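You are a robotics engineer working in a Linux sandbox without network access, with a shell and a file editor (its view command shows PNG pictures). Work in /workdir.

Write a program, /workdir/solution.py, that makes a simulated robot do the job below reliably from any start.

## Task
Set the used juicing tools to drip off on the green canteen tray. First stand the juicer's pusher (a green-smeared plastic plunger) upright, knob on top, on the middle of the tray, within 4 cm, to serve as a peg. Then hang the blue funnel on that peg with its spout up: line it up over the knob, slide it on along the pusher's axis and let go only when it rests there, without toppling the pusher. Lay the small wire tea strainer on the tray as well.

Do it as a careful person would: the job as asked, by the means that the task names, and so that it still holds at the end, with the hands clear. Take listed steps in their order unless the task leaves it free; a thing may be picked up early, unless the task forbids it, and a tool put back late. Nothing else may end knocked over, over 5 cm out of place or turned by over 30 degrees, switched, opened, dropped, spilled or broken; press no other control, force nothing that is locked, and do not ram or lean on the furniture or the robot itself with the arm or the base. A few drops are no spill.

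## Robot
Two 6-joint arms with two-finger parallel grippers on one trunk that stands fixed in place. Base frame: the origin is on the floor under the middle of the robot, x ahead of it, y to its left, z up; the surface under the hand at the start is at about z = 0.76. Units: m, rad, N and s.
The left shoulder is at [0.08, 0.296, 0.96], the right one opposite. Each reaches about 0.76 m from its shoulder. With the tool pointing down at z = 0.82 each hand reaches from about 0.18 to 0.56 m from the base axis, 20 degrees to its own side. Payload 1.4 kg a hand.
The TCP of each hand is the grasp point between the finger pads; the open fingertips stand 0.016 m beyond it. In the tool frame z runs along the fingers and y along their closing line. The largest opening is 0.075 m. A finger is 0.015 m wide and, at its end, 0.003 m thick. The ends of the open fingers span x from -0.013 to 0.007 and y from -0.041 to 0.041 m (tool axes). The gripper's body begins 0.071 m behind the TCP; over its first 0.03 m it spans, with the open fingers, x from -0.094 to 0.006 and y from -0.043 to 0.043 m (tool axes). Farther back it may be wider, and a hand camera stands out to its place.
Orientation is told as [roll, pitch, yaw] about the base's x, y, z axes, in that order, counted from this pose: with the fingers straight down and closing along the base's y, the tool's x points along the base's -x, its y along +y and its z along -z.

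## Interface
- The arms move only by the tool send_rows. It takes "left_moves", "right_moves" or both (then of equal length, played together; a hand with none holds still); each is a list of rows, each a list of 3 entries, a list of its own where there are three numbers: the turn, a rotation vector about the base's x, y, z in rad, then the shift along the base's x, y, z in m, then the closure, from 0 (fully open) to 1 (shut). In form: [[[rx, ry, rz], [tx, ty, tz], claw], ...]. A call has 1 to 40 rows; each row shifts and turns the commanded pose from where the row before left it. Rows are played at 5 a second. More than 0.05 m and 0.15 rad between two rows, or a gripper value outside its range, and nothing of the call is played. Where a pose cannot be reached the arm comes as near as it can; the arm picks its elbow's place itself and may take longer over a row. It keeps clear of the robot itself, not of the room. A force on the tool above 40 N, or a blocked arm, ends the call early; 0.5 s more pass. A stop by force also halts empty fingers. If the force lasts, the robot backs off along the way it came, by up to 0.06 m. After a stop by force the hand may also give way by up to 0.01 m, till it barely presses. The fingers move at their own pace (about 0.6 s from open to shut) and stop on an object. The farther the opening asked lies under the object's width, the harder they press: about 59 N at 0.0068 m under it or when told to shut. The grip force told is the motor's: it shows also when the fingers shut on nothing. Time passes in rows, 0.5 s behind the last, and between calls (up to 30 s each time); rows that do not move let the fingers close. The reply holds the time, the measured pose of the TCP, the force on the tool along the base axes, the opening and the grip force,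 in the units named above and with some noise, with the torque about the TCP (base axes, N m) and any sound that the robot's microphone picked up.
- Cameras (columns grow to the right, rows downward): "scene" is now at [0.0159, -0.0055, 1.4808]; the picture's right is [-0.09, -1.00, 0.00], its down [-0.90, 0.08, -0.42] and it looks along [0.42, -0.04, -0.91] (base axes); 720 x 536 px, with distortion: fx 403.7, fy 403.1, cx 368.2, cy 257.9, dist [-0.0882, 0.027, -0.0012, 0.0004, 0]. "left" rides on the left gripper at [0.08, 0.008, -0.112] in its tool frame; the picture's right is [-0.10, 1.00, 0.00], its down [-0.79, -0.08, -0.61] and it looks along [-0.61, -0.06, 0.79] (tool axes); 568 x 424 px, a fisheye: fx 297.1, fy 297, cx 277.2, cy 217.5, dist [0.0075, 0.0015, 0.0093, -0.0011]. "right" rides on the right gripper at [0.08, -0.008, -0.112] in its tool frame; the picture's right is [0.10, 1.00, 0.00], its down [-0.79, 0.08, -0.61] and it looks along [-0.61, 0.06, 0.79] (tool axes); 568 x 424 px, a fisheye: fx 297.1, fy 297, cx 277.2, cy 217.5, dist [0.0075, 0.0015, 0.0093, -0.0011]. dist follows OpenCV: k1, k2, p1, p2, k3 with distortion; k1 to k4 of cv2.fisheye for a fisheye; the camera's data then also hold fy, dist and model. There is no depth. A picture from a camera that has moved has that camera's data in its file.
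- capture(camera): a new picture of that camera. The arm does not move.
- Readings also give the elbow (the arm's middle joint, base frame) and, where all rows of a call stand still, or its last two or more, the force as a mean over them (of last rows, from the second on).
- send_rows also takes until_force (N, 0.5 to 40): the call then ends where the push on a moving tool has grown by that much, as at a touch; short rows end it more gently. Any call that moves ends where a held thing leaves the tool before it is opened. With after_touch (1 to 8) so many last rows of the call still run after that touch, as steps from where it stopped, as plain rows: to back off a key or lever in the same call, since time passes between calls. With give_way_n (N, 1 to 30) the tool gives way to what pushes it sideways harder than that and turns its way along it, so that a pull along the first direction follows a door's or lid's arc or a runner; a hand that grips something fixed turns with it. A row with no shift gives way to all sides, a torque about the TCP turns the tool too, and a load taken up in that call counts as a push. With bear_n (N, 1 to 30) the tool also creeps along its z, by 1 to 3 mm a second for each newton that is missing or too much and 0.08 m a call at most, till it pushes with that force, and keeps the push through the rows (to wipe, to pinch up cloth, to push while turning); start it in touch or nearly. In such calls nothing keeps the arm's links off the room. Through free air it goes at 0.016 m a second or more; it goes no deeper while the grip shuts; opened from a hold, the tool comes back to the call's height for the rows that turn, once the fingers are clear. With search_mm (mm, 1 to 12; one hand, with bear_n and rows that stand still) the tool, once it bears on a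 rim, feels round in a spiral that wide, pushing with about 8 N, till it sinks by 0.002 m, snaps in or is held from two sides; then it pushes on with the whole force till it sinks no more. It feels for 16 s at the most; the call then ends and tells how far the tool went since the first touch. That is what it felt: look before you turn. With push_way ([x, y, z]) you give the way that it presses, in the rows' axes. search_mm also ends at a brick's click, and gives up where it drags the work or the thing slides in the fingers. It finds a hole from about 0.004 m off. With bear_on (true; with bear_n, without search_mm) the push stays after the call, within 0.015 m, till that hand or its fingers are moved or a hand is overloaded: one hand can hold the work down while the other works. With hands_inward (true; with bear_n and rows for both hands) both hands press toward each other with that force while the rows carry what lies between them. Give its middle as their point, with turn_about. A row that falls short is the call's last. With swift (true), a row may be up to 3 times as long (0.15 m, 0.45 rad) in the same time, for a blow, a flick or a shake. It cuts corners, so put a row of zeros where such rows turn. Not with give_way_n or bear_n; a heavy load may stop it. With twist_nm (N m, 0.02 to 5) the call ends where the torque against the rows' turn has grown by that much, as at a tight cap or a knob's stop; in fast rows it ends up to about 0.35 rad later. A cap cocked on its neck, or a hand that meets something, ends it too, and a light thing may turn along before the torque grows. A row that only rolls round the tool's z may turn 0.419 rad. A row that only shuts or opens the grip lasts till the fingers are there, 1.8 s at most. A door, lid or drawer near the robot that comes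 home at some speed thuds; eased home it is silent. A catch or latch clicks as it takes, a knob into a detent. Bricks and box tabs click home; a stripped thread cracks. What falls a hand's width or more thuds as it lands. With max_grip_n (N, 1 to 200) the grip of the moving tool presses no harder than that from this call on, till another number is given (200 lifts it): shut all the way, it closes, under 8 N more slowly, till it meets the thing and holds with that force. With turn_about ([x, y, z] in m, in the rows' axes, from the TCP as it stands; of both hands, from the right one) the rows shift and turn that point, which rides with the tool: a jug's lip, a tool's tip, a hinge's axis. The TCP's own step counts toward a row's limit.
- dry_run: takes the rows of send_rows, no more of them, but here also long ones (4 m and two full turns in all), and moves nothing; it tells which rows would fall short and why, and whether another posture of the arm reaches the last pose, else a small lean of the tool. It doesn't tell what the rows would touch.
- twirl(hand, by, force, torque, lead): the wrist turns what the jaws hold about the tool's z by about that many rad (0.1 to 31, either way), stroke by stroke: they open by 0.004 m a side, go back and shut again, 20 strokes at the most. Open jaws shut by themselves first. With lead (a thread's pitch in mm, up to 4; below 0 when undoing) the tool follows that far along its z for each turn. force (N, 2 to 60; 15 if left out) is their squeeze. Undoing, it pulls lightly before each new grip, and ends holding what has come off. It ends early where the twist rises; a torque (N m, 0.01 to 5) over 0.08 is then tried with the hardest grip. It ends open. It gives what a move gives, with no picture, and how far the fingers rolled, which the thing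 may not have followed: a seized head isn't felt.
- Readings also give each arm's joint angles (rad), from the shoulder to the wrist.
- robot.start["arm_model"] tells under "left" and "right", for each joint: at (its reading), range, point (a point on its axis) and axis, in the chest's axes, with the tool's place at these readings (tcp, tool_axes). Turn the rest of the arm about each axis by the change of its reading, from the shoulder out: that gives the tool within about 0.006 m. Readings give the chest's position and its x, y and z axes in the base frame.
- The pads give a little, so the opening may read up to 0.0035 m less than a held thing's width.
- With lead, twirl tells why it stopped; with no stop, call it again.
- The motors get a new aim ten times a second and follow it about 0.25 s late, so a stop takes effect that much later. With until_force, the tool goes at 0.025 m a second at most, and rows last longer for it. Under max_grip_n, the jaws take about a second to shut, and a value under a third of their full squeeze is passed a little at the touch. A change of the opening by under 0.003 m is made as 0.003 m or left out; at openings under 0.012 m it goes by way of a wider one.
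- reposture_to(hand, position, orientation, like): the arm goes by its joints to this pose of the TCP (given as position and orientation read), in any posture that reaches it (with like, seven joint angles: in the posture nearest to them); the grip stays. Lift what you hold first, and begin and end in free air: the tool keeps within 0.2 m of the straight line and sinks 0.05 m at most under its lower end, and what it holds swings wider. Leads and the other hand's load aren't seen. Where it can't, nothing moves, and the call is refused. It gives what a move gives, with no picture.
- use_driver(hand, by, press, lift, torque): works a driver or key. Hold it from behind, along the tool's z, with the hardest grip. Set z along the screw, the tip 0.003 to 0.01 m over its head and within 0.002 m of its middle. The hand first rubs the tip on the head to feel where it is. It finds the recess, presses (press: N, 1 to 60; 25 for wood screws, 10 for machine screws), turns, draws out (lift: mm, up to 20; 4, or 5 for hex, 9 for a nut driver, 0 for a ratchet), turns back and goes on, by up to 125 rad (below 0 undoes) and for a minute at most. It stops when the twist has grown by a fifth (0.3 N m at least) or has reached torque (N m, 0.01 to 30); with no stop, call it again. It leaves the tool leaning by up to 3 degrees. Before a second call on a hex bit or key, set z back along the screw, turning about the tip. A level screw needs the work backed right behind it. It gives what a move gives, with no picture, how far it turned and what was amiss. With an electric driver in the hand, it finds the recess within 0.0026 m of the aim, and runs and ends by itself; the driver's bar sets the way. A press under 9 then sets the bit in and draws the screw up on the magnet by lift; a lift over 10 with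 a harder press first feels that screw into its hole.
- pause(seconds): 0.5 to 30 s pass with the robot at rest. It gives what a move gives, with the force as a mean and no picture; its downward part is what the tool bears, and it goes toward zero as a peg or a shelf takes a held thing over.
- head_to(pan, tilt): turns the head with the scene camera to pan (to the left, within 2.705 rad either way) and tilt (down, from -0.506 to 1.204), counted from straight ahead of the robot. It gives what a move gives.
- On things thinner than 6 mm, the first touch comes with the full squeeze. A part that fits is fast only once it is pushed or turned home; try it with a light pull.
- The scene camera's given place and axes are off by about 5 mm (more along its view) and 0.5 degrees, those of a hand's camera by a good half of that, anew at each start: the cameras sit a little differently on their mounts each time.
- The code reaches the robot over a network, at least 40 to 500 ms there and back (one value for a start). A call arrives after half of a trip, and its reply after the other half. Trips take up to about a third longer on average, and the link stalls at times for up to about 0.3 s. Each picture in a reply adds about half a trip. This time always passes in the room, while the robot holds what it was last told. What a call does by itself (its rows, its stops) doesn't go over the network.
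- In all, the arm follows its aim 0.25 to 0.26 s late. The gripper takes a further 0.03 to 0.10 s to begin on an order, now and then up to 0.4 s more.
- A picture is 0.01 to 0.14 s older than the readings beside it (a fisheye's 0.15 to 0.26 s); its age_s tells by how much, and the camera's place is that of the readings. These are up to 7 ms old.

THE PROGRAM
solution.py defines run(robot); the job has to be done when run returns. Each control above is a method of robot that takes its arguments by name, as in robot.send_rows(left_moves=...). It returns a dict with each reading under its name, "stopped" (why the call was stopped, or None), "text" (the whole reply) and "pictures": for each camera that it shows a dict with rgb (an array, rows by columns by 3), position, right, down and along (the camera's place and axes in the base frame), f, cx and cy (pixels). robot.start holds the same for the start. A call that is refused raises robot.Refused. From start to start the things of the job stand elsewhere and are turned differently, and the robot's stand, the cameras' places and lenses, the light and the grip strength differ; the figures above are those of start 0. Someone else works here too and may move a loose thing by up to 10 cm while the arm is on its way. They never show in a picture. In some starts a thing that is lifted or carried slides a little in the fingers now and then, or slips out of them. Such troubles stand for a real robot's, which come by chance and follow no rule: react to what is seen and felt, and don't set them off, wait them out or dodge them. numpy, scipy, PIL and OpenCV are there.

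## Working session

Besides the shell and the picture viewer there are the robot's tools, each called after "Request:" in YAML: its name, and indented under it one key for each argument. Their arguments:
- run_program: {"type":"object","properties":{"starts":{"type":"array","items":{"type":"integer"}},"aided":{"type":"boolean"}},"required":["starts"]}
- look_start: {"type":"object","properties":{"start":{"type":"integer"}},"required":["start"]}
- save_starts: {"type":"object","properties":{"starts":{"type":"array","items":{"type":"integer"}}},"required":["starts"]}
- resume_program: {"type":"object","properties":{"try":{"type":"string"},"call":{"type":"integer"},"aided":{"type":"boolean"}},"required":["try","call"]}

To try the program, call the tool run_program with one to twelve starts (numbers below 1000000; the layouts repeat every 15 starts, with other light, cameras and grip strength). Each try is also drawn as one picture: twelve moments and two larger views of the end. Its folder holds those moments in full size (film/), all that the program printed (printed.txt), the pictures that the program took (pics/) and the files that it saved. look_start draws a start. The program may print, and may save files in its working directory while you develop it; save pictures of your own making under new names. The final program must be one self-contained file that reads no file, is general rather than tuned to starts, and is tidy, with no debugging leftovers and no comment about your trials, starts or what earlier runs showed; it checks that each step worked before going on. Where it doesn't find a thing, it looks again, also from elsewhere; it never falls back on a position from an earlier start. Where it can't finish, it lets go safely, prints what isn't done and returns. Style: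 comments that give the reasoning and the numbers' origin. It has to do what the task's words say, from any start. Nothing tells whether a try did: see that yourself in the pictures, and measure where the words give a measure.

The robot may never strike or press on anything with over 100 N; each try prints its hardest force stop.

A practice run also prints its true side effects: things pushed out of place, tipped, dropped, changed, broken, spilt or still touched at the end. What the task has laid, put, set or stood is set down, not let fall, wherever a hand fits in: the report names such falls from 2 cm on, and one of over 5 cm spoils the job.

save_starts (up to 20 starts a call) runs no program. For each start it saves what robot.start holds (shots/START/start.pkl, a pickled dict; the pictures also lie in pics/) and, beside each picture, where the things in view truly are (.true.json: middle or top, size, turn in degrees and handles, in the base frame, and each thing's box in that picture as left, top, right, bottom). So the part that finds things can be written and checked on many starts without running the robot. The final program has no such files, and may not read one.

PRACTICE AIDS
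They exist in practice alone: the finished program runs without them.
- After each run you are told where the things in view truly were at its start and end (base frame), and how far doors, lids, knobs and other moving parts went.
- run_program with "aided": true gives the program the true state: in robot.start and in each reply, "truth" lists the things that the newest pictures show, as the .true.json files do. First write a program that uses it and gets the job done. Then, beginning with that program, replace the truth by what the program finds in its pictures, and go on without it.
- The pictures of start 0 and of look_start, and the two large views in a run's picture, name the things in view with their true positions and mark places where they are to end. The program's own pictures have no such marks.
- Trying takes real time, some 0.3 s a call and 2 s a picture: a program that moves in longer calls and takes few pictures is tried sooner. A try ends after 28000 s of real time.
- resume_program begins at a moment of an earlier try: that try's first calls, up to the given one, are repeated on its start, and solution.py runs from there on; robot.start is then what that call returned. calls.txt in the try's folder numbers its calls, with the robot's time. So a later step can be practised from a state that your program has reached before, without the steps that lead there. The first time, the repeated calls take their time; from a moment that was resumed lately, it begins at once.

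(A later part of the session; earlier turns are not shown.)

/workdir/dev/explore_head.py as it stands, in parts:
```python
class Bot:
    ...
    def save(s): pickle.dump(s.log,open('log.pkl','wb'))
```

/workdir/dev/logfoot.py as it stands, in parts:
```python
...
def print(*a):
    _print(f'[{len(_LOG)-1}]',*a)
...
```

```bash
cd /workdir; cat src/f_scene.py; sed -n 150,313p src/c_seeing.py
```

```text
# ---------------------------------------------------------------------------------------------
# What is known about the counter

class Scene:
    """The things and the obstacles, in the frame that the head camera sets."""

    def __init__(self, robot, hands):
        self.robot, self.hands = robot, hands
        self.head_error = np.eye(4)
        self.things = {}    # by kind
        self.fallen = set()     # kinds that have slipped out and have not been set down since
        self.boxes = []

    def resting(self, thing):
        """The slack of a thing at rest: level, unless it has fallen over or against something."""
        askew = thing.toppled or (
            type(thing) in self.fallen
            and Room(self.boxes, self.all_but(thing)).gaps(thing.cloud()).min() < 0.01)
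        return slack(0.01, 0.008 * askew, 6 * askew, 0 if thing.round else 5)

    def other(self, hand):
        return self.hands[hand is self.hands[0]]

    def view(self, owner=None):
        """A new picture from a hand's camera or else the head's, with the robot masked out."""
        if owner:
            view = owner.view()
        else:
            view = View(self.robot.capture(camera="scene")["pictures"]["scene"])
            view.pose = view.stated @ self.head_error
        return self.prepare(view, owner)

    def prepare(self, view, owner):
        for hand in self.hands:
            if hand is owner:
                hand.mask_gripper(view)
            else:
                view.mask_balls(hand.body() * [1, 1, 1, 1.15])
        view.things = self.things
        return view

    def all_but(self, thing, base=None):
        """The things that are in the way when one is moved to a base.  A peg is not; a rim is."""
        return [other for other in self.things.values()
                if other is not thing and (other is not base or type(base) is Tray)]

    def room(self, hand, thing, base=None):
        """What the hand has to keep clear of with that thing, the other arm included."""
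        other = self.other(hand).body()
        boxes = np.stack([other[:, :3] - other[:, 3:], other[:, :3] + other[:, 3:]], 1)
        return Room([*self.boxes, *boxes], self.all_but(thing, base))

    def survey(self, kinds):
        """Look for these kinds of things with all three cameras; returns those not found."""
        self.head_error = np.eye(4)     # carried on from fit to fit, the errors would drift
        for hand in self.hands:
            hand.error = np.eye(4)
        head, *lookouts = views = [self.view(owner) for owner in (None, *self.hands)]
        trays = [tray for tray in (find_tray(head), self.things.get(Tray)) if tray]
        if trays and not self.boxes:
            self.boxes = find_fences(head, trays[0])
        if not self.boxes:
            return kinds
        tray = self.things[Tray] = max(trays, key=head.match)
        # The tray's rim, which all cameras see, tells where each of them truly is.  Their slack
        # is as given: some degrees on the arms, 5 mm and half a degree on the head.
        free = {view: slack(0.01, 0.01, 3, 3) for view in lookouts}
        align([(view, tray) for view in lookouts], free, (45, 45, 20, 8, 8, 4))
        free |= {head: slack(0.005, 0.008, 0.5, 0.5), tray: slack(0.02, 0, 0, 5)}
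        align([(view, tray) for view in views], free, (5, 3))
        missing = [kind for kind in kinds if not self.find(kind, views)]
        free = {thing: self.resting(thing) for thing in self.things.values()} | free
        align(list(product(views, self.things.values())), free, (12, 6, 4, 3, 2))
        self.head_error = inv(head.stated) @ head.pose
        for hand, view in zip(self.hands, lookouts):
            with suppress(Setback):
                hand.adopt(view)
        record('survey', views, self.things.values(), self.hands)
        return missing

    def find(self, kind, views):
        """Confirm the thing where it was last, or else search the counter for it."""
        def weigh(thing):
            pairs = [(view, thing) for view in views]
            align(pairs, {thing: self.resting(thing)}, (10, 5, 3, 2))
            if kind is Strainer:        # the rim fits whichever way the faint handle points
                thing.pose = max(thing.pose @ np.array(spun(np.eye(4), 3)),
                                 key=lambda pose: sum(view.match(kind(pose)) for view in views))
                align(pairs, {thing: self.resting(thing)}, (5, 3, 2))
            dbg('evidence', kind.name, thing.position.round(3), round(tilt_of(thing.pose) / DEG), round(thing.evidence(views), 2))
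            return thing.evidence(views)

        def best_guess(point, rests):
            z = COUNTER_Z + Tray.floor * (self.things[Tray].margin([point]) > 0)
            guesses = [(view, kind(shifted(rest, [*point[:2], z])))
                       for view in views for rest in rests]
            matches = [slide_onto_edges(view, guess, 12) for view, guess in guesses]
            return guesses[np.argmax(matches)][1]

        thing, funnel = self.things.get(kind), self.things.get(Funnel)
        if kind is Pusher and funnel and funnel.hangs:      # which hides most of it
            thing = Pusher(frame([*funnel.position[:2], COUNTER_Z + Tray.floor]))
            weigh(thing)
        elif thing is None or weigh(thing) < 0.75:          # chance has only one try here
            self.things.pop(kind, None)
            guesses = [best_guess(point, rests) for rests in kind.rests() for point in candidates(
                views, kind, COUNTER_Z + placed(rests[0], kind.middle)[2], self.boxes)]
            evidence = [weigh(guess) for guess in guesses]
            if max(evidence, default=0) < 1:
                return False
            thing = guesses[np.argmax(evidence)]
        self.things[kind] = thing
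        return True

    def watch(self, hand, thing):
        """Measure the hand against the thing that it is about to take, if that is still there."""
        view, expected = self.view(hand), thing.position
        free = {view: slack(0.005, 0.005, 1.5, 1.5), thing: self.resting(thing)}
        # The arm's error may have changed by 0.03 m on the way, some 70 pixels from here.  Wire
        # is taken from farther off, and is too faint to be told from chance edges over that span.
        align_best(thing, thing.lookalikes(), [(view, thing), (view, self.things[Tray])], free,
                   (36 if thing.wires else 72, 12, 6, 4, 3, 2))
        record('watch ' + thing.name, [view], self.things.values(), self.hands)
        dbg('match', round(view.match(thing), 2), 'shift', round(norm(thing.position - expected), 3))
        if view.match(thing) < thing.sure_match:
            del self.things[type(thing)]
            raise Setback(f"the {thing.name} is not where it was")
        if norm(thing.position - expected) > 0.03:      # the plan's room no longer holds
            raise Setback(f"the {thing.name} lies differently")
        hand.adopt(view)

    def find_in_hand(self, hand, view):
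        """Fit the load in the picture of the hand's camera.  It may have slid in the fingers,
        and a pinch lets it swing about the closing line most easily."""
        load = hand.load
        if not hand.holds:
            raise Setback(f"the {load.name} has slipped out of the fingers")
        swung = [hand.pose @ frame(axes=turn([0, swing * DEG, 0])) @ inv(hand.grip)
                 for swing in sorted(range(-48, 49, 8), key=abs)]
        for slides in ([0], [0.012, 0.024, 0.036]):     # the long search only if need be
            align_best(load, [shifted(pose, -slide * UP) for slide in slides for pose in swung],
                       [(view, load)], {load: pinched(load, hand.pose)}, (24, 12, 6, 4, 3, 2))
            dbg('in hand', round(view.match(load), 2), 'width', hand.opening, 'slid', (step_between(inv(hand.grip), inv(hand.pose) @ load.pose)[3:] / DEG).round(0), (1000 * (placed(inv(hand.pose) @ load.pose, hand.grip[:3, 3]))).round(0))
            if view.match(load) > 0.75 * load.sure_match:   # from so near, small faults show
                return hand.adopt(view)
        load.pose = hand.pose @ inv(hand.grip)
        raise Setback(f"the {load.name} does not sit in the fingers as it should")

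    def check_tray(self, head):
        """The hands' cameras find their own places by the tray, so only the head's can tell if
        that has been moved.  What stands on it has then gone along."""
        tray = self.things[Tray]
        found = tray.at(tray.pose)
        align([(head, found)], {found: slack(0.05, 0, 0, 10)}, (60, 30, 15, 8, 4, 3))
        if found.off(tray.pose) > 0.01 and head.match(found) > head.match(tray):
            motion = found.pose @ inv(tray.pose)
            for thing in [t for t in self.things.values() if tray.margin([t.position]) > 0]:
                thing.pose = motion @ thing.pose
            raise Setback("the tray has been moved")

    def follow(self, hand, base):
        """Measure the load in the hand, and both against the tray and what it is to rest on."""
        load, tray, other = hand.load, self.things[Tray], self.other(hand)
        own, head, witness = views = [self.view(owner) for owner in (hand, None, other)]
        self.find_in_hand(hand, own)
        self.check_tray(head)
        free = {own: slack(0.008, 0.008, 1.5, 1.5), witness: slack(0.004, 0.004, 1, 1)}
        if load.wires or load.toppled:
            # From afar wire is too faint and what lies under the hand is hidden, so the hand's
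            # camera has to find its own place.  The arm's error may have changed by 0.025 m on
            # the way, which is much from so near.
            marks = [(own, self.things[kind]) for kind in (Tray, Funnel) if kind in self.things]
            align_best(own, around(own.pose, 0.015), [*marks, (witness, tray)], free,
                       (45, 30, 18, 8, 4))
            load.pose = own.pose @ inv(hand.mount) @ inv(hand.grip)
        else:   # the base joins in later: a wide search would go astray on the half hidden peg
            align([(view, thing) for view in views for thing in (tray, load)],
                  free | {load: carried(load)}, (30, 18, 8))
        things = {load: carried(load), tray: slack(0.005, 0, 0, 1), base: slack(0.002, 0, 0, 1)}
        align([(view, thing) for view in views for thing in things], free | things, (5, 3, 2))
        hand.adopt(own)
        other.adopt(witness)
        record('follow ' + load.name, views, self.things.values(), self.hands)
        if max(view.match(base) for view in views) < 0.3:       # more than chance edges give
            raise Setback(f"the {base.name} is not where it was")


        across = pixels + offsets[:, None, None] * normals
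        along = normals[:, ::-1] * [1, -1]
        strength = np.mean([self.contrast(thing, across + k * along, normals)
                            for k in (-1.5, 0, 1.5)], axis=0)
        before, here, after = strength[:-2], strength[1:-1], strength[2:]
        weight = belief * here / (here + 3) * ((here > before) & (here >= after))
        best = (weight * np.exp(-0.7 * (offsets[1:-1, None] / reach) ** 2)).argmax(0)
        pick = best, np.arange(len(points))
        summit = 0.25 * (before - after) / np.minimum(before - 2 * here + after, -1e-6)
        offset = offsets[best + 1] + np.clip(summit[pick], -0.25, 0.25)
        return points, pixels + offset[:, None] * normals, normals, weight[pick]


def read(image, pixels, border=cv2.BORDER_REPLICATE):
    return cv2.remap(image, pixels.astype(np.float32), None, cv2.INTER_LINEAR, borderMode=border)


def slack(shift, height, tilt, spin):
    """How far a pose may be off: level, in height (m), in tilt and round the vertical (deg).
    It is kept as the stiffness of a spring that holds the pose."""
    spread = np.r_[shift, shift, height, np.array([tilt, tilt, spin]) * DEG]
    return np.diag(np.maximum(spread, 1e-5) ** -2)


def carried(thing):
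    """The slack of a thing in the hand: that of the arm's readings, as given."""
    return slack(0.008, 0.008, 4, 0 if thing.round else 4)


def pinched(thing, tool):
    """The slack of a thing between the pads, which can slide and swing only along them."""
    axes = tool[:3, :3].T
    lever = np.cross(np.eye(3), thing.position - tool[:3, 3])
    at_tool = np.block([[axes, axes @ lever], [0 * axes, axes]])
    spread = np.r_[0.004, 0.001, 0.004, 2 * DEG, 4 * DEG, 2 * DEG]
    return at_tool.T @ np.diag(spread ** -2) @ at_tool


def align(pairs, free, reaches=(7, 5, 3, 3, 2)):
    """Correct the poses of the views and things in free (each with its slack) by least squares,
    so that for every (view, thing) of pairs the contour lies on the edges."""
    column = {body: slice(6 * i, 6 * i + 6) for i, body in enumerate(free)}
    expected = {body: body.pose for body in free}
    stiffness = block_diag(*free.values())
    for reach in reaches:
        matches = [(view, thing, *view.find_edges(thing, reach)) for view, thing in pairs]
        for _ in range(3):
            normal = stiffness.copy()
            pull = stiffness @ np.concatenate([step_between(b.pose, expected[b]) for b in free])
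            for view, thing, points, edges, normals, weight in matches:
                world = placed(thing.pose, points)
                probes = view.project(world + 1e-5 * np.eye(4, 3)[:, None])
                across = ((probes - edges) * normals).sum(2)
                miss, slope = across[3], (across[:3] - across[3]).T / 1e-5
                jacobian = np.zeros((len(points), len(pull)))
                for body, sign in ((thing, 1), (view, -1)):
                    if body in free:
                        moment = np.cross(world - body.position, slope)
                        jacobian[:, column[body]] = sign * np.c_[slope, moment]
                # Edges far from the contour belong to something else (Cauchy weights).
                trust = weight ** 2 / (1 + (3 * miss / reach) ** 2)
                normal += jacobian.T @ (jacobian * trust[:, None])
                pull -= jacobian.T @ (trust * miss)
            change = np.linalg.solve(normal, pull)
            for body in free:
                body.pose = stepped(body.pose, change[column[body]])


def align_best(body, starts, pairs, free, reaches):
    """Align from each of these poses of one body, and keep the outcome that matches best.
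    The first is the expected one, which wins unless another is better by more than the grain
    of a picture accounts for (0.04)."""
    before, outcomes = {each: each.pose for each in free}, []
    for start in starts:
        for each, pose in (before | {body: start}).items():
            each.pose = pose
        align(pairs, free, reaches)
        outcomes.append((sum(view.match(thing) for view, thing in pairs) - 0.04 * bool(outcomes),
                         {each: each.pose for each in free}))
    for each, pose in max(outcomes, key=lambda outcome: outcome[0])[1].items():
        each.pose = pose


def slide_onto_edges(view, thing, span):
    """Shift the thing level to where its contour fits the picture best; returns the match."""
    shift, match = view.best_shift(thing, span)
    middle = placed(thing.pose, thing.middle)
    thing.pose = shifted(thing.pose, view.at_height(view.project(middle) + shift, middle[2])[0]
                         - middle)
    return match


def largest_patch(mask):
    """The pixels of the largest connected patch of a mask, small gaps closed."""
    mask = cv2.morphologyEx(mask.astype(np.uint8), cv2.MORPH_OPEN, np.ones((3, 3)))
    mask = cv2.morphologyEx(mask, cv2.MORPH_CLOSE, np.ones((5, 5)))
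    count, labels, stats, _ = cv2.connectedComponentsWithStats(mask)
    if count < 2:
        return np.zeros((0, 2))
    return np.argwhere(labels == 1 + stats[1:, cv2.CC_STAT_AREA].argmax())[:, ::-1]


def find_tray(view):
    pixels = largest_patch(Tray.likeness(view))
    if len(pixels) < 3000:      # the tray covers some 25000 pixels of the head camera's picture
        return None
    points = view.at_height(pixels, COUNTER_Z + 0.02)
    middle, sides, angle = cv2.minAreaRect(points[:, :2].astype(np.float32))
    heading = ((angle + 90 * (sides[0] > sides[1]) + 90) % 180 - 90) * DEG
    tray = Tray(frame([*middle, COUNTER_Z], turn(heading * UP)))
    align([(view, tray)], {tray: slack(0.05, 0, 0, 10)}, (30, 30, 15, 8, 8, 4, 3))
    return tray if view.match(tray) > tray.sure_match else None


def find_fences(view, tray):
    """Boxes that the arms keep out of, or none if the juicer does not show.  The job needs
    nothing behind the tray, where the cups stand, or right of it, where the sealer is."""
    # The juicer stands left of the tray and is told by its green lid, whose skirt is 0.15 m up.
    # It is sought only there, since tray and floor take on that green where they are overexposed.
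    (x, y), skirt, region = tray.position[:2], COUNTER_Z + 0.15, np.zeros_like(view.usable)
    corners = view.project(grid([0.25, 0.9], [y + 0.3, y + 0.8], [skirt]))
    cv2.fillConvexPoly(region, cv2.convexHull(corners.astype(np.int32)), 1)
    lid = largest_patch(Pusher.likeness(view) * region)
    if len(lid) < 3000:         # it covers some 10000 pixels
        return []
    return fences(view.at_height(lid, skirt)[:, :2].min(0), tray)


def fences(lid, tray):
    """The boxes, given the least x and y of the lid's green.

    The juicer's ends are half round, of radius 0.081 m, about two axes 0.093 m apart.  The green
    tells the front axis to about 0.004 m, and three times that is added all round.
    """
    (x, y), axis = tray.position[:2], np.r_[lid + [0.078, 0.072], COUNTER_Z]
    juicer = [[(-dx, -dy, 0), (0.093 + dx, dy, 0.24)] for dx, dy, _ in ring(0.093, 0, 32)[1:8]]
    beside = [[(-0.121, -0.042, 0), (0, 0.042, 0.072)],     # the handle of its pulp box
              [(0.02, -0.057, 0), (0.28, 1, 0.24)],         # the cups behind and left of it
              [(-1, 0.243, 0), (2, 2, 2)]]                  # the partition on the left
    return [*(axis + np.array(juicer + beside)),
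            [(x + 0.195, -1, 0), (2, y + 0.2, 1.15)],
            [(x - 0.14, -1, 0), (2, y - 0.24, 1.18)],
            [(-1, -1, 0), (0.14, 1, 0.86)]]                 # the robot's own stand


def candidates(views, kind, height, boxes):
    """The places within the arms' reach where the views show most of this kind of thing's look.

    Each picture is spread out on a level plane at the height of the thing's middle.  There the
    thing lies at the same place in all of them, while taller and lower things do not.  Places
    deep in the boxes are left out.
    """
    cell = 0.004
    xs, ys = np.arange(0.14, 0.86, cell), np.arange(-0.45, 0.6, cell)
    points = grid(xs, ys, [height]).reshape(len(xs), len(ys), 3)
    plan = sum(view.likeness_at(kind, points) for view in views)
    blob = (cv2.GaussianBlur(plan, (0, 0), 0.6 * kind.size / cell)
            - cv2.GaussianBlur(plan, (0, 0), 1.4 * kind.size / cell))
    peaks = (blob == cv2.dilate(blob, np.ones((9, 9)))) & (blob > 0.05)
    points = points[peaks][np.argsort(-blob[peaks])]
    cores = np.array(boxes) + [[0.05, 0.05, 0], [-0.05, -0.05, 0]]
    return points[gaps_to_boxes(points, cores) > 0][:6]
```

```bash
cd /workdir; cat dev/moved2.py dev/moved.py dev/res122.py dev/rimonly.py dev/logfoot.py; cat runs/035_start134/printed.txt | tail -20; cat runs/035_start134/calls.txt | tail -30
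```

```text
import sys
A2=sys.argv[1:]
exec(open('dev/moved.py').read().split("if __name__=='__main__':\n    kinds")[0])
_tg=true_gap
def true_gap2(P,j):
    x,y,z=(P-[j[0],j[1],0]).T
    r=0.072; q=np.c_[np.abs(x+0.022)-(0.128-r),np.abs(y)-(0.079-r)]
    body=norm(np.maximum(q,0),axis=1)+np.minimum(q.max(1),0)-r
    body=np.where(z>0.99,np.hypot(np.maximum(body,0),z-0.99),body)
    boxes=np.array([[(-0.178,-0.028,0.795),(-0.1,0.028,0.82)],[(-0.06,-0.092,0.81),(-0.03,0.092,0.935)]])
    cup=np.minimum(np.hypot(x-0.007,y-0.137),np.hypot(x-0.159,y))-0.045+np.maximum(z-0.89,0)
    return np.minimum(np.minimum(body,cup),gaps_to_boxes(np.c_[x,y,z],boxes))
def redo(x):
    rng=np.random.default_rng([x['n'],x['seed']]); job,j=setup(x['n'],rng); th=job.things; tray=th[Tray]; kind=KIND[x['kind']]
    if kind is not Pusher: th[Pusher].pose=tray.pose@frame(Tray.floor*UP)
    if kind is Strainer: th[Funnel].pose=th[Pusher].pose@frame(Funnel.seat*UP)
    t=th[kind]; t.pose=x['pose']; got=[]
    job.move=lambda thing,base,places: got.append(job.plan_ahead(thing,base,places,[o for o in th.values() if type(o) is not Tray]))
    {Pusher:job.stand_pusher,Funnel:job.hang_funnel,Strainer:job.lay_strainer}[kind]()
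    p=got[0]; real=None
    if p.room>0:
        B=p.hand.balls([approach(p.thing,p.grip,s) for s in (0,0.25,0.6,1)],opening_for(p.width))[0].reshape(-1,4); real=(true_gap2(B[:,:3],j)-B[:,3]).min()
    return dict(x,room=p.room,real=real,grip=p.grip,detour=p.thing is not None and p.thing is not t,gap=true_gap2(t.cloud(),j).min())
def report(res,verbose=True):
    for k in ('pusher','funnel','strainer'):
        r=[x for x in res if x['kind']==k]
        if not r: continue
        rooms=np.array([x['room'] for x in r]); real=np.array([x['real'] for x in r if x['real'] is not None])
        print(k,len(r),'none',(rooms<=0).sum(),'tight',((rooms>0)&(rooms<0.005)).sum(),'detours',sum(x['detour'] for x in r),'true gap <5mm',(real<0.005).sum(),'min',real.min().round(4),flush=True)
        for x in r:
            if x['room']<=0 and verbose: print('  ',x['n'],x['seed'],'at',x['pose'][:2,3].round(3),'rel',(x['pose'][:2,3]-x['j']).round(3),'yaw',round(np.arctan2(x['pose'][1,0],x['pose'][0,0])/DEG),'gap',x['gap'].round(3))
hard=[x for x in pickle.load(open('/tmp/moved0.pkl','rb')) if x['room']<0.005 or x['real']<0.008]
if __name__=='__main__':
  for M in map(float,A2):
    def fences(lid,tray):
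        (x,y)=tray.position[:2]; c=np.array(lid)+[0.078,0.072]; top=COUNTER_Z+0.24
        b=[[(c[0]-dx,c[1]-dy,0),(c[0]+0.093+dx,c[1]+dy,top)] for dx,dy,_ in ring(0.081+M,0,32)[1:8]]
        b+=[[(c[0]-0.109-M,c[1]-0.03-M,0),(c[0],c[1]+0.03+M,0.82+M)],[(c[0]+0.009-M,c[1]-0.092-M,0),(c[0]+0.039+M,c[1],0.935+M)],[(c[0]+0.02,c[1]-0.045-M,0),(c[0]+0.28,c[1]+0.2,0.9)]]
        return b+[[(x + 0.195, -1, 0), (2, y + 0.2, 1.15)],[(x - 0.14, -1, 0), (2, y - 0.24, 1.18)],[(0, 0.56, 0), (2, 2, 2)],[(-1, -1, 0), (0.14, 1, 0.86)]]
    with Pool(2) as pool: res=pool.map(redo,hard,1)
    print('margin',M); report(res,M<0.006); pickle.dump(res,open(f'/tmp/moved_{M}.pkl','wb'))
import os; os.environ['OMP_NUM_THREADS']='1'; os.environ['OPENBLAS_NUM_THREADS']='1'
import sys
ARGS=sys.argv[1:]
src=open('dev/fence.py').read().split("if __name__=='__main__':\n  out")[0]; exec(src)
from multiprocessing import Pool
class R:
    def __init__(s,n): s.start=pickle.load(open(f'shots/{n}/start.pkl','rb'))
def true_gap(P,j):
    """gap of points to the real juicer (rounded front), pulp handle, latches, cup"""
    x,y,z=(P-[j[0],j[1],0]).T
    r=0.06; q=np.c_[np.abs(x)-(0.15-r),np.abs(y)-(0.079-r)]
    body=norm(np.maximum(q,0),axis=1)+np.minimum(q.max(1),0)-r
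    body=np.where(z>0.99,np.hypot(np.maximum(body,0),z-0.99),body)
    boxes=np.array([[(-0.178,-0.028,0.795),(-0.1,0.028,0.82)],[(-0.06,-0.092,0.81),(-0.03,0.092,0.935)]])
    cup=np.hypot(x-0.007,y-0.137)-0.045+np.maximum(z-0.89,0)
    return np.minimum(np.minimum(body,cup),gaps_to_boxes(np.c_[x,y,z],boxes))
def setup(n,rng):
    T=truth(n); job=Job(R(n)); j=juicer(T); t=T['canteen tray']
    def fr(c,yaw,z=COUNTER_Z): return frame([c[0],c[1],z],turn(yaw*DEG*UP))
    tray=Tray(fr(t['centre'],(t['yaw']+180)%180-90))
    s=T['tea strainer']; sp=fr(s['centre'],s['yaw']+180)@frame([-0.0445,0,0])
    job.things.update({Tray:tray,Pusher:Pusher(fr(T['juicer pusher']['centre'],0)),Funnel:Funnel(fr(T['funnel']['centre'],0)),Strainer:Strainer(sp)})
    lid=np.array([j[0]-0.15+0.0033,j[1]-0.081+0.009])+rng.normal(0,0.004,2)
    job.scene.boxes=FENCES(lid,tray)
    for h,g in zip(job.hands,LOOKOUTS[0][1:]): h.reading=h.aim=g
    return job,j
def FENCES(lid,tray):
    if 'fences' in globals(): return fences(lid,tray)
    (lid_x,lid_y),(x,y)=lid,tray.position[:2]
    return [[(lid_x - 0.02, lid_y - 0.02, 0), (lid_x + 0.3, lid_y + 0.2, COUNTER_Z + 0.24)],
            [(x + 0.195, -1, 0), (2, y + 0.2, 1.15)],[(x - 0.14, -1, 0), (2, y - 0.24, 1.18)],[(0, 0.56, 0), (2, 2, 2)],[(-1, -1, 0), (0.14, 1, 0.86)]]
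def one(a):
    n,kind,seed=a; kind=KIND[kind]; rng=np.random.default_rng([n,seed]); job,j=setup(n,rng); th=job.things; tray=th[Tray]
    if kind is not Pusher: th[Pusher].pose=tray.pose@frame(Tray.floor*UP)
    if kind is Strainer: th[Funnel].pose=th[Pusher].pose@frame(Funnel.seat*UP)
    t=th[kind]; p0=t.pose; others=cKDTree(np.concatenate([o.cloud() for o in th.values() if o is not t]))
    for _ in range(200):
        a=rng.uniform(0,2*np.pi); d=rng.uniform(0.05,0.10); c=t.at(p0).cloud().mean(0)*[1,1,0]
        t.pose=frame(c+d*np.array([np.cos(a),np.sin(a),0]),turn(rng.uniform(-15,15)*DEG*UP))@frame(-c)@p0
        P=t.cloud()
        if true_gap(P,j).min()>0.005 and others.query(P)[0].min()>0.008 and P[:,0].min()>j[0]-0.30 and P[:,1].min()>tray.position[1]+0.21 and P[:,1].max()<j[1]+0.26: break
    else: return None
    got=[]
    job.move=lambda thing,base,places: got.append(job.plan_ahead(thing,base,places,[o for o in th.values() if type(o) is not Tray]))
    {Pusher:job.stand_pusher,Funnel:job.hang_funnel,Strainer:job.lay_strainer}[kind]()
    p=got[0]; real=None
    if p.room>0:
        B=p.hand.balls([approach(p.thing,p.grip,s) for s in (0,0.25,0.6,1)],opening_for(p.width))[0].reshape(-1,4); real=(true_gap(B[:,:3],j)-B[:,3]).min()
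    return dict(n=n,kind=kind.name,seed=seed,room=p.room,pose=t.pose,j=j,gap=true_gap(P,j).min(),real=real,detour=p.thing is not None and p.thing is not t,grip=p.grip)
if __name__=='__main__':
    kinds=ARGS[0].split(','); N=int(ARGS[1])
    with Pool(os.cpu_count()) as pool: res=[r for r in pool.map(one,[(n,k,s) for k in kinds for n in range(15) for s in range(N)],1) if r]
    pickle.dump(res,open(ARGS[2],'wb'))
    for k in kinds:
        r=[x for x in res if x['kind']==k]; rooms=np.array([x['room'] for x in r]); real=np.array([x['real'] for x in r if x['real'] is not None])
        print(k,len(r),'none',(rooms<=0).sum(),'tight',((rooms>0)&(rooms<0.005)).sum(),'detours',sum(x['detour'] for x in r),'true gap <5mm',(real<0.005).sum(),'min',real.min().round(4))
        for x in r:
            if x['room']<=0: print('  ',x['n'],x['seed'],'at',x['pose'][:2,3].round(3),'rel',(x['pose'][:2,3]-x['j']).round(3),'yaw',round(np.arctan2(x['pose'][1,0],x['pose'][0,0])/DEG),'gap',x['gap'].round(3))
_S={'start': {'stopped': None, 'text': 't: 0.0\nleft_position: [0.3059, 0.3003, 0.884]\nleft_orientation: [-0.009, -0.001, 0.0]\nleft_ft_force: [0.1, -0.5, 0.4]\nleft_torque: [-0.02, 0.01, 0.02]\nleft_grip_width: 0.075\nleft_finger_force: 0.1\nleft_joint angles: [-0.005, 0.138, 0.0, 2.066, 0.934, 1.562, -0.005]\nleft_elbow: [0.116, 0.3001, 1.2209]\nright_position: [0.3883, -0.2213, 0.8753]\nright_orientation: [0.011, -0.005, 0.002]\nright_ft_force: [-0.4, 0.8, 0.3]\nright_torque: [0.04, -0.02, -0.01]\nright_grip_width: 0.075\nright_finger_force: 0.0\nright_joint angles: [0.204, 0.471, 0.0, 1.66, 1.004, 1.562, 0.204]\nright_elbow: [0.1968, -0.2722, 1.1952]\nchest position: [-0.0001, 0.0001, 0.96]\nchest axes: [[1.0, 0.0, 0.0], [0.0, 1.0, 0.0], [0.0, 0.0, 1.0]]\nhead pan, tilt: [0.162, 0.969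]', 't': 0.0, 'left_position': [0.3059, 0.3003, 0.884], 'left_orientation': [-0.009, -0.001, 0.0], 'left_ft_force': [0.1, -0.5, 0.4], 'left_torque': [-0.02, 0.01, 0.02], 'left_grip_width': 0.075, 'left_finger_force': 0.1, 'left_joint angles': [-0.005, 0.138, 0.0, 2.066, 0.934, 1.562, -0.005], 'left_elbow': [0.116, 0.3001, 1.2209], 'right_position': [0.3883, -0.2213, 0.8753], 'right_orientation': [0.011, -0.005, 0.002], 'right_ft_force': [-0.4, 0.8, 0.3], 'right_torque': [0.04, -0.02, -0.01], 'right_grip_width': 0.075, 'right_finger_force': 0.0, 'right_joint angles': [0.204, 0.471, 0.0, 1.66, 1.004, 1.562, 0.204], 'right_elbow': [0.1968, -0.2722, 1.1952], 'chest position': [-0.0001, 0.0001, 0.96], 'chest axes': [[1.0, 0.0, 0.0], [0.0, 1.0, 0.0], [0.0, 0.0, 1.0]], 'head pan, tilt': [0.162, 0.969], 'arm_model': {'left': {'at': [-0.00489, 0.1384, 0.0, 2.06664, 0.9341, 1.56259, -0.00506], 'range': [[-2.58309, 3.01942], [-1.53589, 2.05949], [0.0, 0.0], [0.03491, 3.05433], [-1.53589, 1.53589], [0.03491, 3.10669], [-2.05949, 2.05949]], 'point': [[0.06, 0.3, -0.0409], [0.08, 0.3001, 0.0], [0.08, 0.3001, 0.0], [0.1164, 0.3002, 0.2615], [0.3493, 0.3014, 0.1646], [0.389, 0.3016, 0.0907], [0.3496, 0.3011, 0.0553]], 'axis': [[0.0, 0.0, -1.0], [-0.0048, 1.0, 0.0], [0.0, 0.0, 0.0], [-0.0048, 1.0, 0.0], [-0.0048, 1.0, 0.0], [1.0, 0.0048, 0.0023], [-0.0024, 0.0081, 1.0]], 'slides': [False, False, False, False, False, False, False], 'tcp': [0.3059, 0.3001, -0.0758], 'tool_axes': [[-1.0, 0.0003, -0.0024], [0.0003, 1.0, -0.0081], [0.0024, -0.0081, -1.0]]}, 'right': {'at': [0.20473, 0.47089, 0.0, 1.66051, 1.00374, 1.56224, 0.20368], 'range': [[-2.58309, 3.01942], [-1.53589, 2.05949], [0.0, 0.0], [0.03491, 3.05433], [-1.53589, 1.53589], [0.03491, 3.10669], [-2.05949, 2.05949]], 'point': [[0.06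, -0.3, -0.0409], [0.0796, -0.2959, 0.0], [0.0796, -0.2959, 0.0], [0.1969, -0.2715, 0.2353], [0.4312, -0.2229, 0.1558], [0.4704, -0.2148, 0.082], [0.4319, -0.2224, 0.0465]], 'axis': [[0.0, 0.0, 1.0], [-0.2034, 0.9791, 0.0], [0.0, 0.0, 0.0], [-0.2034, 0.9791, 0.0], [-0.2034, 0.9791, 0.0], [-0.9791, -0.2034, -0.0063], [0.0044, 0.0097, -0.9999]], 'slides': [False, False, False, False, False, False, False], 'tcp': [0.3884, -0.2212, -0.0847], 'tool_axes': [[-1.0, -0.0012, -0.0044], [-0.0012, 1.0, 0.0097], [0.0044, 0.0097, -0.9999]]}}, 'pictures': {'left': {'position': [0.2252, 0.309, 0.995], 'right': [0.0988, 0.9951, -0.0077], 'down': [0.7851, -0.0732, 0.615], 'along': [0.6114, -0.0667, -0.7885], 'f': 297.1, 'cx': 277.2, 'cy': 217.5, 'fy': 297.0, 'dist': [0.0075, 0.0015, 0.0093, -0.0011], 'model': 'fisheye', 'age_s': 0.213, 'rgb': None}, 'right': {'position': [0.3076, -0.2298, 0.9864], 'right': [-0.0977, 0.9952, 0.0098], 'down': [0.784, 0.0709, 0.6166], 'along': [0.613, 0.0679, -0.7872], 'f': 297.1, 'cx': 277.2, 'cy': 217.5, 'fy': 297.0, 'dist': [0.0075, 0.0015, 0.0093, -0.0011], 'model': 'fisheye', 'age_s': 0.214, 'rgb': None}}}, 'boxes': [[[0.3569279294152779, 0.3245116947206677, 0], [0.6769279294152779, 0.5445116947206677, 1.0]], [[0.6267042948786021, -1, 0], [2, 0.11091318190789826, 1.15]], [[0.29170429487860217, -1, 0], [2, -0.3290868180921017, 1.18]], [[0, 0.56, 0], [2, 2, 2]], [[-1, -1, 0], [0.14, 1, 0.86]]], 'mounts': {'left': [[-0.09795283066368728, -0.787123587344152, -0.6089677341300138, 0.08052469968063952], [0.9951898269603954, -0.07843612408615164, -0.058693975439398194, 0.010588136820584293], [-0.0015656562553355731, -0.6117877349905066, 0.791020427065999, -0.11800147319074905], [0.0, 0.0, 0.0, 1.0]], 'right': [[0.09655090870476422, -0.7877099440017847, -0.6084332059881262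, 0.08217551229267961], [0.9953274316344998, 0.07709104119240151, 0.05814013419095874, -0.006752518806092178], [0.0011071874978394783, -0.61120374302566, 0.7914725255163749, -0.11438024353114029], [0.0, 0.0, 0.0, 1.0]]}, 'head_error': [[0.9999791970127173, -0.005236741046946985, -0.0037659109135240974, 0.0025819666901414737], [0.0052140153897303676, 0.9999682906556452, -0.006019279586746638, 0.004935673256645123], [0.003797312907443286, 0.005999518850290304, 0.9999747927764223, 0.0068301859189783265], [0.0, 0.0, 0.0, 1.0]], 'errs': {'left': [[0.9993078646856131, -0.03714724434567422, -0.0019682009563602885, 0.0038992012942198895], [0.03719430062756893, 0.9986443749947924, 0.03641423199903871, -0.0013832115033056702], [0.0006128444401993037, -0.036462234281192295, 0.9993348437300229, -0.0008055503677204534], [0.0, 0.0, 0.0, 1.0]], 'right': [[0.9988934584700806, -0.04408795231680709, 0.01637409802686794, 0.00761414364724744], [0.04391695421114737, 0.9989783095930942, 0.010660117041727582, -5.8508720550742854e-05], [-0.01682735149981769, -0.009929220666212827, 0.9998091071891976, -0.00017767727349093931], [0.0, 0.0, 0.0, 1.0]]}, 'things': {'tray': [[0.9999719935385855, -0.007484125764885885, -3.2818614554327815e-08, 0.4302116461349988], [0.007484125764889594, 0.9999719935385801, 1.1419208336374659e-07, -0.08766704285484812], [3.1963067507878075e-08, -1.1443450388635648e-07, 0.9999999999999933, 0.7600010016027215], [0.0, 0.0, 0.0, 1.0]], 'funnel': [[0.34809882388540614, 0.9374578437506335, -8.379046998030849e-08, 0.43736561198050833], [-0.9374578437506207, 0.34809882388541585, 1.6265995121739096e-07, -0.09747671157721322], [1.8165421118316004e-07, 2.1928295606426698e-08, 0.999999999999983, 0.8514986441739988], [0.0, 0.0, 0.0, 1.0]], 'pusher': [[1.0, 3.878505312084805e-11, -2.6786169986112476e-09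, 0.43528829700339516], [-3.878510288519277e-11, 0.9999999999999999, 3.886992747280754e-09, -0.09603688590211029], [2.6786169969789063e-09, -3.886992743592037e-09, 0.9999999999999999, 0.7640000276318283], [0.0, 0.0, 0.0, 1.0]], 'strainer': [[-0.11768626606116922, -0.9930508258798123, -5.237181904179185e-09, 0.3079491538079454], [0.9930508258798134, -0.11768626606116896, -2.623712225687544e-09, 0.2649431511426928], [1.9891352096072062e-09, -5.509562710291982e-09, 0.9999999999999999, 0.7599998319531174], [0.0, 0.0, 0.0, 1.0]]}, 'pose': [[0.11805356101343138, -0.9927797247614369, 0.021254995522181894, 0.29843256216323516], [-0.9791510212493395, -0.11994287221936041, -0.16394201715895637, 0.33108304041074527], [0.1653076958838456, -0.0014579116468545563, -0.9862409645594727, 0.7816207660952381], [0.0, 0.0, 0.0, 1.0]]}
def _d(s):
    h=s.hands[0]; h.note(s.robot.start); h.aim=shifted(h.reading,0.002*UP); h.claw=1.0
    print('lower', h.lower(0.068,0.068), h.reading[:3,3], h.aim[:3,3], h.force)
    h.set_opening(0.045); print('open', h.reading[:3,3], h.aim[:3,3], h.force)
    h.withdraw(); print('withdrawn', h.reading[:3,3], h.aim[:3,3], h.force)
    for e in _EV: print(e)
    for n,kw,r in _LOG[-5:]: print([l for l in r['text'].splitlines() if 'reach' in l or 'stop' in l or 'heard' in l], r['left_position'], r['left_ft_force'])
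_init=Job.__init__
def _i(s,robot):
    now=robot.start; st=dict(_S['start']); st['pictures']={k:dict(v,rgb=np.full((8,8,3),99,np.uint8)) for k,v in st['pictures'].items()}
    robot.start=st; _init(s,robot); robot.start=now
Job.__init__=_i; Job.do=_d; Job.open_steps=lambda s:{}
Strainer.sites=Strainer.sites[-2:]
_open=Job.open_steps
def _os(s):
    d=_open(s); return {k:v for k,v in d.items() if k==s.lay_strainer} if ONLY else d
Job.open_steps=_os
ONLY=True
# ---- practice logging
import pickle as _pk, traceback as _tb
_LOG=[]; _EV=[]
def _pack(rep):
    r=dict(rep)
    if r.get('pictures'):
        r['pictures']={k:dict(v,rgb=cv2.imencode('.png',v['rgb'],[cv2.IMWRITE_PNG_COMPRESSION,1])[1]) for k,v in r['pictures'].items()}
    return r
class _Spy:
    def __init__(s,robot):
        s._r=robot; s.start=robot.start; s.Refused=robot.Refused; _LOG.append(('start',{},_pack(robot.start)))
    def __getattr__(s,n):
        f=getattr(s._r,n)
        def g(**kw):
            rep=f(**kw); _LOG.append((n,kw,_pack(rep))); return rep
        return g
_print=print
def print(*a):
    _print(f'[{len(_LOG)-1}]',*a)
def dbg(*a):
    _EV.append((len(_LOG)-1,' '.join(str(x) for x in a)))
_FITS=[]
_vinit=View.__init__
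def _vi(self,picture):
    _vinit(self,picture); self.call=len(_LOG)-1
View.__init__=_vi
def record(tag,views,things,hands=()):
    _FITS.append(dict(tag=tag,call=len(_LOG)-1,things={t.name:t.pose.copy() for t in things},
        hands={h.side:(h.pose,h.reading,h.aim) for h in hands},
        views=[dict(call=v.call,pose=v.pose.copy(),out={t.name:v.outline(t)[1].astype(np.float32) for t in things},
                    sup={t.name:round(v.support(t),2) for t in things}) for v in views]))
_run=run
def run(robot):
    try: _run(_Spy(robot))
    except Exception: _print(_tb.format_exc()[-1500:])
    finally:
        _pk.dump(dict(log=_LOG,ev=_EV,fits=_FITS),open('log.pkl','wb'))

def _support(self, thing):
    """The share of the contour in view that lies on an edge."""
    points, edges, normals, weight = self.find_edges(thing, 3)
    miss = ((self.project(placed(thing.pose, points)) - edges) * normals).sum(1)
    return np.sum((np.abs(miss) < 1.1) & (weight > 0.25)) / max(len(points), 40)
View.support=_support
Could not lay the strainer on the tray yet: the strainer is not where it was
Could not lay the strainer on the tray yet: neither hand can move the strainer
Could not lay the strainer on the tray yet: neither hand can move the strainer
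Could not lay the strainer on the tray yet: neither hand can move the strainer
Could not lay the strainer on the tray yet: neither hand can move the strainer
Could not lay the strainer on the tray yet: neither hand can move the strainer
Could not lay the strainer on the tray yet: neither hand can move the strainer
Could not lay the strainer on the tray yet: neither hand can move the strainer
Not done: lay the strainer on the tray
166 251.7 s capture
167 251.9 s capture
168 254.5 s head_to
169 256.5 s send_rows
170 257.8 s send_rows
171 257.9 s capture
172 258.1 s capture
173 258.2 s capture
174 261.1 s head_to
175 263.1 s send_rows
176 264.3 s send_rows
177 266.4 s send_rows
178 267.6 s send_rows
179 267.7 s capture
180 267.9 s capture
181 268.1 s capture
182 270.9 s head_to
183 273.4 s send_rows
184 274.6 s send_rows
185 276.6 s send_rows
186 277.8 s send_rows
187 277.9 s capture
188 278.1 s capture
189 278.3 s capture
190 281.0 s head_to
191 283.0 s send_rows
192 284.2 s send_rows
193 284.4 s capture
194 284.5 s capture
195 284.7 s capture
```

```bash
cd /workdir; ls dev; cat dev/fence.py | head -40; cat dev/rig.py | head -60; cat dev/res91.py | cut -c1-200 | tail -25; ls runs/035_start134 runs/035_start134/pics | head -40
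```

```text
build.py
c.png
cast.py
cast2.py
cover.py
crop.py
e1.py
e2.py
ed.py
edge.py
evs.py
explore_head.py
fence.py
fit1.py
fit2.py
fit3.py
fit4.py
fit5.py
fz.py
hist.py
juicer.py
l.png
lag.py
late.py
lib.py
logfoot.py
low.py
m.png
m0.png
m1.png
m2.png
m2.py
m3.png
mont.py
moved.py
moved2.py
reach.py
rej.py
replay.py
res122.py
res91.py
rig.py
rimonly.py
rp1.py
self.py
show.py
slip.py
summ.py
support.py
t1.py
t10.py
t12.py
t13.py
t14.py
t15.py
t16.py
t17.py
t18.py
t19.py
t2.py
t20.py
t21.py
t22.py
t23.py
t24.py
t25.py
t26.py
t27.py
t27s.py
t3.py
t4.py
t5.py
t6.py
t7.py
t8.py
t9.py
trk.py
vis.py
z1.py
z2.py
z3.py
import json,re
exec(open('dev/rig.py').read())
from PIL import Image
def load_pic(f):
    j=json.load(open(f.replace('.png','.json'))); j['rgb']=np.array(Image.open(f).convert('RGB')); return j
def truth(n):
    d=json.load(open(f'shots/{n%15}/pics/000_scene.true.json')); d=d if isinstance(d,list) else d['things']
    return {t['name']:t for t in d}
def juicer(T):
    for k,dx in (('juicer',0),('pulp box',0.128),('juicer lid',0.022)):
        if k in T: return T[k]['centre'][0]+dx,T[k]['centre'][1]
if __name__=='__main__':
  out=[]
  for r in sorted(glob.glob('runs/028_*')+glob.glob('runs/035_*')+glob.glob('runs/020_*')+glob.glob('runs/01[89]_*')):
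    n=int(r.split('start')[1]); fs=sorted(glob.glob(r+'/pics/*_scene.png'))
    try:
        T=truth(n); f=[f for f in fs if not f.endswith('000_scene.png')][0]; V=View(load_pic(f))
    except Exception as e: print(r,e); continue
    tray=find_tray(V)
    if not tray: print(r,'no tray'); continue
    b=find_fences(V,tray)
    if not b: print(r,'none'); continue
    jx,jy=juicer(T); tx,ty=T['canteen tray']['centre'][:2]
    e=np.array([b[0][0][0]+0.02-(jx-0.15),b[0][0][1]+0.02-(jy-0.081),tray.position[0]-tx,tray.position[1]-ty])*1000
    out.append(e); print(r,f[-13:],e.round(1),round(jx-tx,3),round(jy-ty,3))
  out=np.array(out); print(out.mean(0),out.std(0),(out[:,:2]-out[:,2:]).mean(0),(out[:,:2]-out[:,2:]).std(0))
"""offline rig: rebuilds views of recorded fits"""
import pickle,sys,glob,time
exec(open('dev/show.py').read().split("if __name__=='__main__':\n    D=load")[0])
for f in sorted(glob.glob('src/[d-z]_*.py')): exec(open(f).read())
def dbg(*a): pass
def record(*a): pass
class Fake:
    def __init__(s,D):
        s.D=D; s.start=dict(D['log'][0][2]); s.start['pictures']={k:pic(D,0,k)[1] for k in s.start['pictures']}; s.calls={}
    def at(s,f):
        s.calls={pic(s.D,v['call'])[0]:v['call'] for v in f['views']}
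    def capture(s,camera):
        return dict(pictures={camera:pic(s.D,s.calls[camera])[1]})
KIND={'pusher':Pusher,'funnel':Funnel,'strainer':Strainer,'tray':Tray}
def opening(D,call,side):
    while side+'_grip_width' not in D['log'][call][2]: call-=1
    return D['log'][call][2][side+'_grip_width']
def views_of(D,f):
    """views with recorded poses and masks, and the things"""
    job=Job(Fake(D)); job.robot.at(f); job.things.update({KIND[n]:KIND[n](p) for n,p in f['things'].items()}); out={}
    for h in job.hands:
        pose,h.reading,h.aim=f['hands'][h.side]; h.error=inv(h.reading)@pose; h.opening=opening(D,f['call'],h.side)
    for v in f['views']:
        k,p=pic(D,v['call']); V=View(p); V.pose=v['pose']; V.call=v['call']
        out[k]=job.scene.prepare(V,next((h for h in job.hands if h.side==k),None))
    return job,out
def _d(s):
    K={'pusher':Pusher,'funnel':Funnel,'strainer':Strainer,'tray':Tray}
    s.things.update({K[n]:K[n](np.array(p)) for n,p in _S['things'].items()})
    s.scene.boxes=_S['boxes']; s.scene.head_error=np.array(_S['head_error'])
    for h in s.hands:
        h.note(s.robot.start); h.aim=h.reading; h.mount=np.array(_S['mounts'][h.side]); h.error=np.array(_S['errs'][h.side])
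    h=s.hands[0]; h.claw=1.0
    pick=s.pick; settle=h.settle
    def once(plan):
        s.pick=pick; h.load,h.grip,h.width=plan.thing,inv(plan.thing.pose)@np.array(_S['pose']),plan.width
        def skip(*a):
            h.settle=settle; h.load.pose=h.pose@inv(h.grip)
            if LATE:   # as if the carry had just ended
                fih=s.scene.find_in_hand; travel=s.travel
                def no(*a): s.scene.find_in_hand=fih
                def stay(*a): s.travel=travel
                s.scene.find_in_hand=no; s.travel=stay
        h.settle=skip
    s.pick=once
    try: s.lay_strainer()
    except Setback as e: print('first:',e)
    s.rise=lambda:None
    _do(s)
Job.__init__=_i; Job.do=_d
LATE=False
runs/035_start134:
calls.txt
film
film.png
pics
printed.txt
solution.py

runs/035_start134/pics:
000_left.json
000_left.png
000_right.json
000_right.png
000_scene.json
000_scene.png
002_left.json
002_left.png
005_right.json
005_right.png
007_scene.json
007_scene.png
008_left.json
008_left.png
009_right.json
009_right.png
014_scene.json
014_scene.png
015_left.json
015_left.png
016_right.json
016_right.png
020_left.json
020_left.png
022_left.json
022_left.png
025_left.json
025_left.png
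029_left.json
029_left.png
041_left.json
```

```bash
cd /workdir; cp /tmp/src_v11/b_things.py src/b_things.py; ls runs/035_start134/pics | tail -24; python3 - <<'E'
from PIL import Image
import glob
fs=sorted(glob.glob('runs/035_start134/pics/*.png'))[-6:]
ims=[Image.open(f).convert('RGB').resize((568,424)) for f in fs]
M=Image.new('RGB',(568*3,424*2))
for i,im in enumerate(ims): M.paste(im,((i%3)*568,(i//3)*424))
M.save('/tmp/m134.png'); print(fs)
E
sed -n 40,110p runs/035_start134/calls.txt | tr '\n' ';'
```

```text
192_scene.json
192_scene.png
193_left.json
193_left.png
194_right.json
194_right.png
200_scene.json
200_scene.png
201_left.json
201_left.png
202_right.json
202_right.png
208_scene.json
208_scene.png
209_left.json
209_left.png
210_right.json
210_right.png
214_scene.json
214_scene.png
215_left.json
215_left.png
216_right.json
216_right.png
['runs/035_start134/pics/208_scene.png', 'runs/035_start134/pics/209_left.png', 'runs/035_start134/pics/210_right.png', 'runs/035_start134/pics/214_scene.png', 'runs/035_start134/pics/215_left.png', 'runs/035_start134/pics/216_right.png']
40 85.5 s capture;41 86.3 s capture;42 86.5 s capture;43 86.7 s capture;44 89.0 s send_rows;45 90.2 s send_rows;46 91.7 s send_rows;47 92.9 s send_rows;48 94.1 s send_rows;49 95.3 s send_rows;50 96.5 s send_rows;51 97.7 s send_rows;52 99.0 s send_rows;53 100.2 s send_rows;54 101.4 s send_rows;55 102.6 s send_rows;56 103.8 s send_rows;57 103.9 s capture;58 104.1 s capture;59 104.3 s capture;60 106.4 s send_rows;61 108.6 s send_rows;62 109.9 s head_to;63 114.7 s send_rows;64 116.1 s send_rows;65 116.2 s capture;66 116.4 s capture;67 116.6 s capture;68 122.5 s send_rows;69 123.9 s send_rows;70 124.0 s capture;71 126.2 s send_rows;72 126.3 s capture;73 128.3 s send_rows;74 128.4 s capture;75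 130.1 s send_rows;76 130.2 s capture;77 131.8 s send_rows;78 133.8 s send_rows;79 135.2 s send_rows;80 135.3 s capture;81 141.9 s send_rows;82 142.0 s capture;83 142.5 s capture;84 142.7 s capture;85 142.9 s capture;86 144.8 s send_rows;87 146.0 s send_rows;88 147.2 s send_rows;89 147.3 s capture;90 147.5 s capture;91 147.7 s capture;92 150.3 s send_rows;93 151.7 s send_rows;94 152.9 s send_rows;95 154.1 s send_rows;96 154.2 s capture;97 154.4 s capture;98 154.6 s capture;99 156.8 s send_rows;100 158.0 s send_rows;101 159.2 s send_rows;102 160.4 s send_rows;103 161.7 s send_rows;104 162.9 s send_rows;105 164.1 s send_rows;106 165.3 s send_rows;107 166.5 s send_rows;108 167.7 s send_rows;109 168.9 s send_rows;110 170.2 s send_rows;
```

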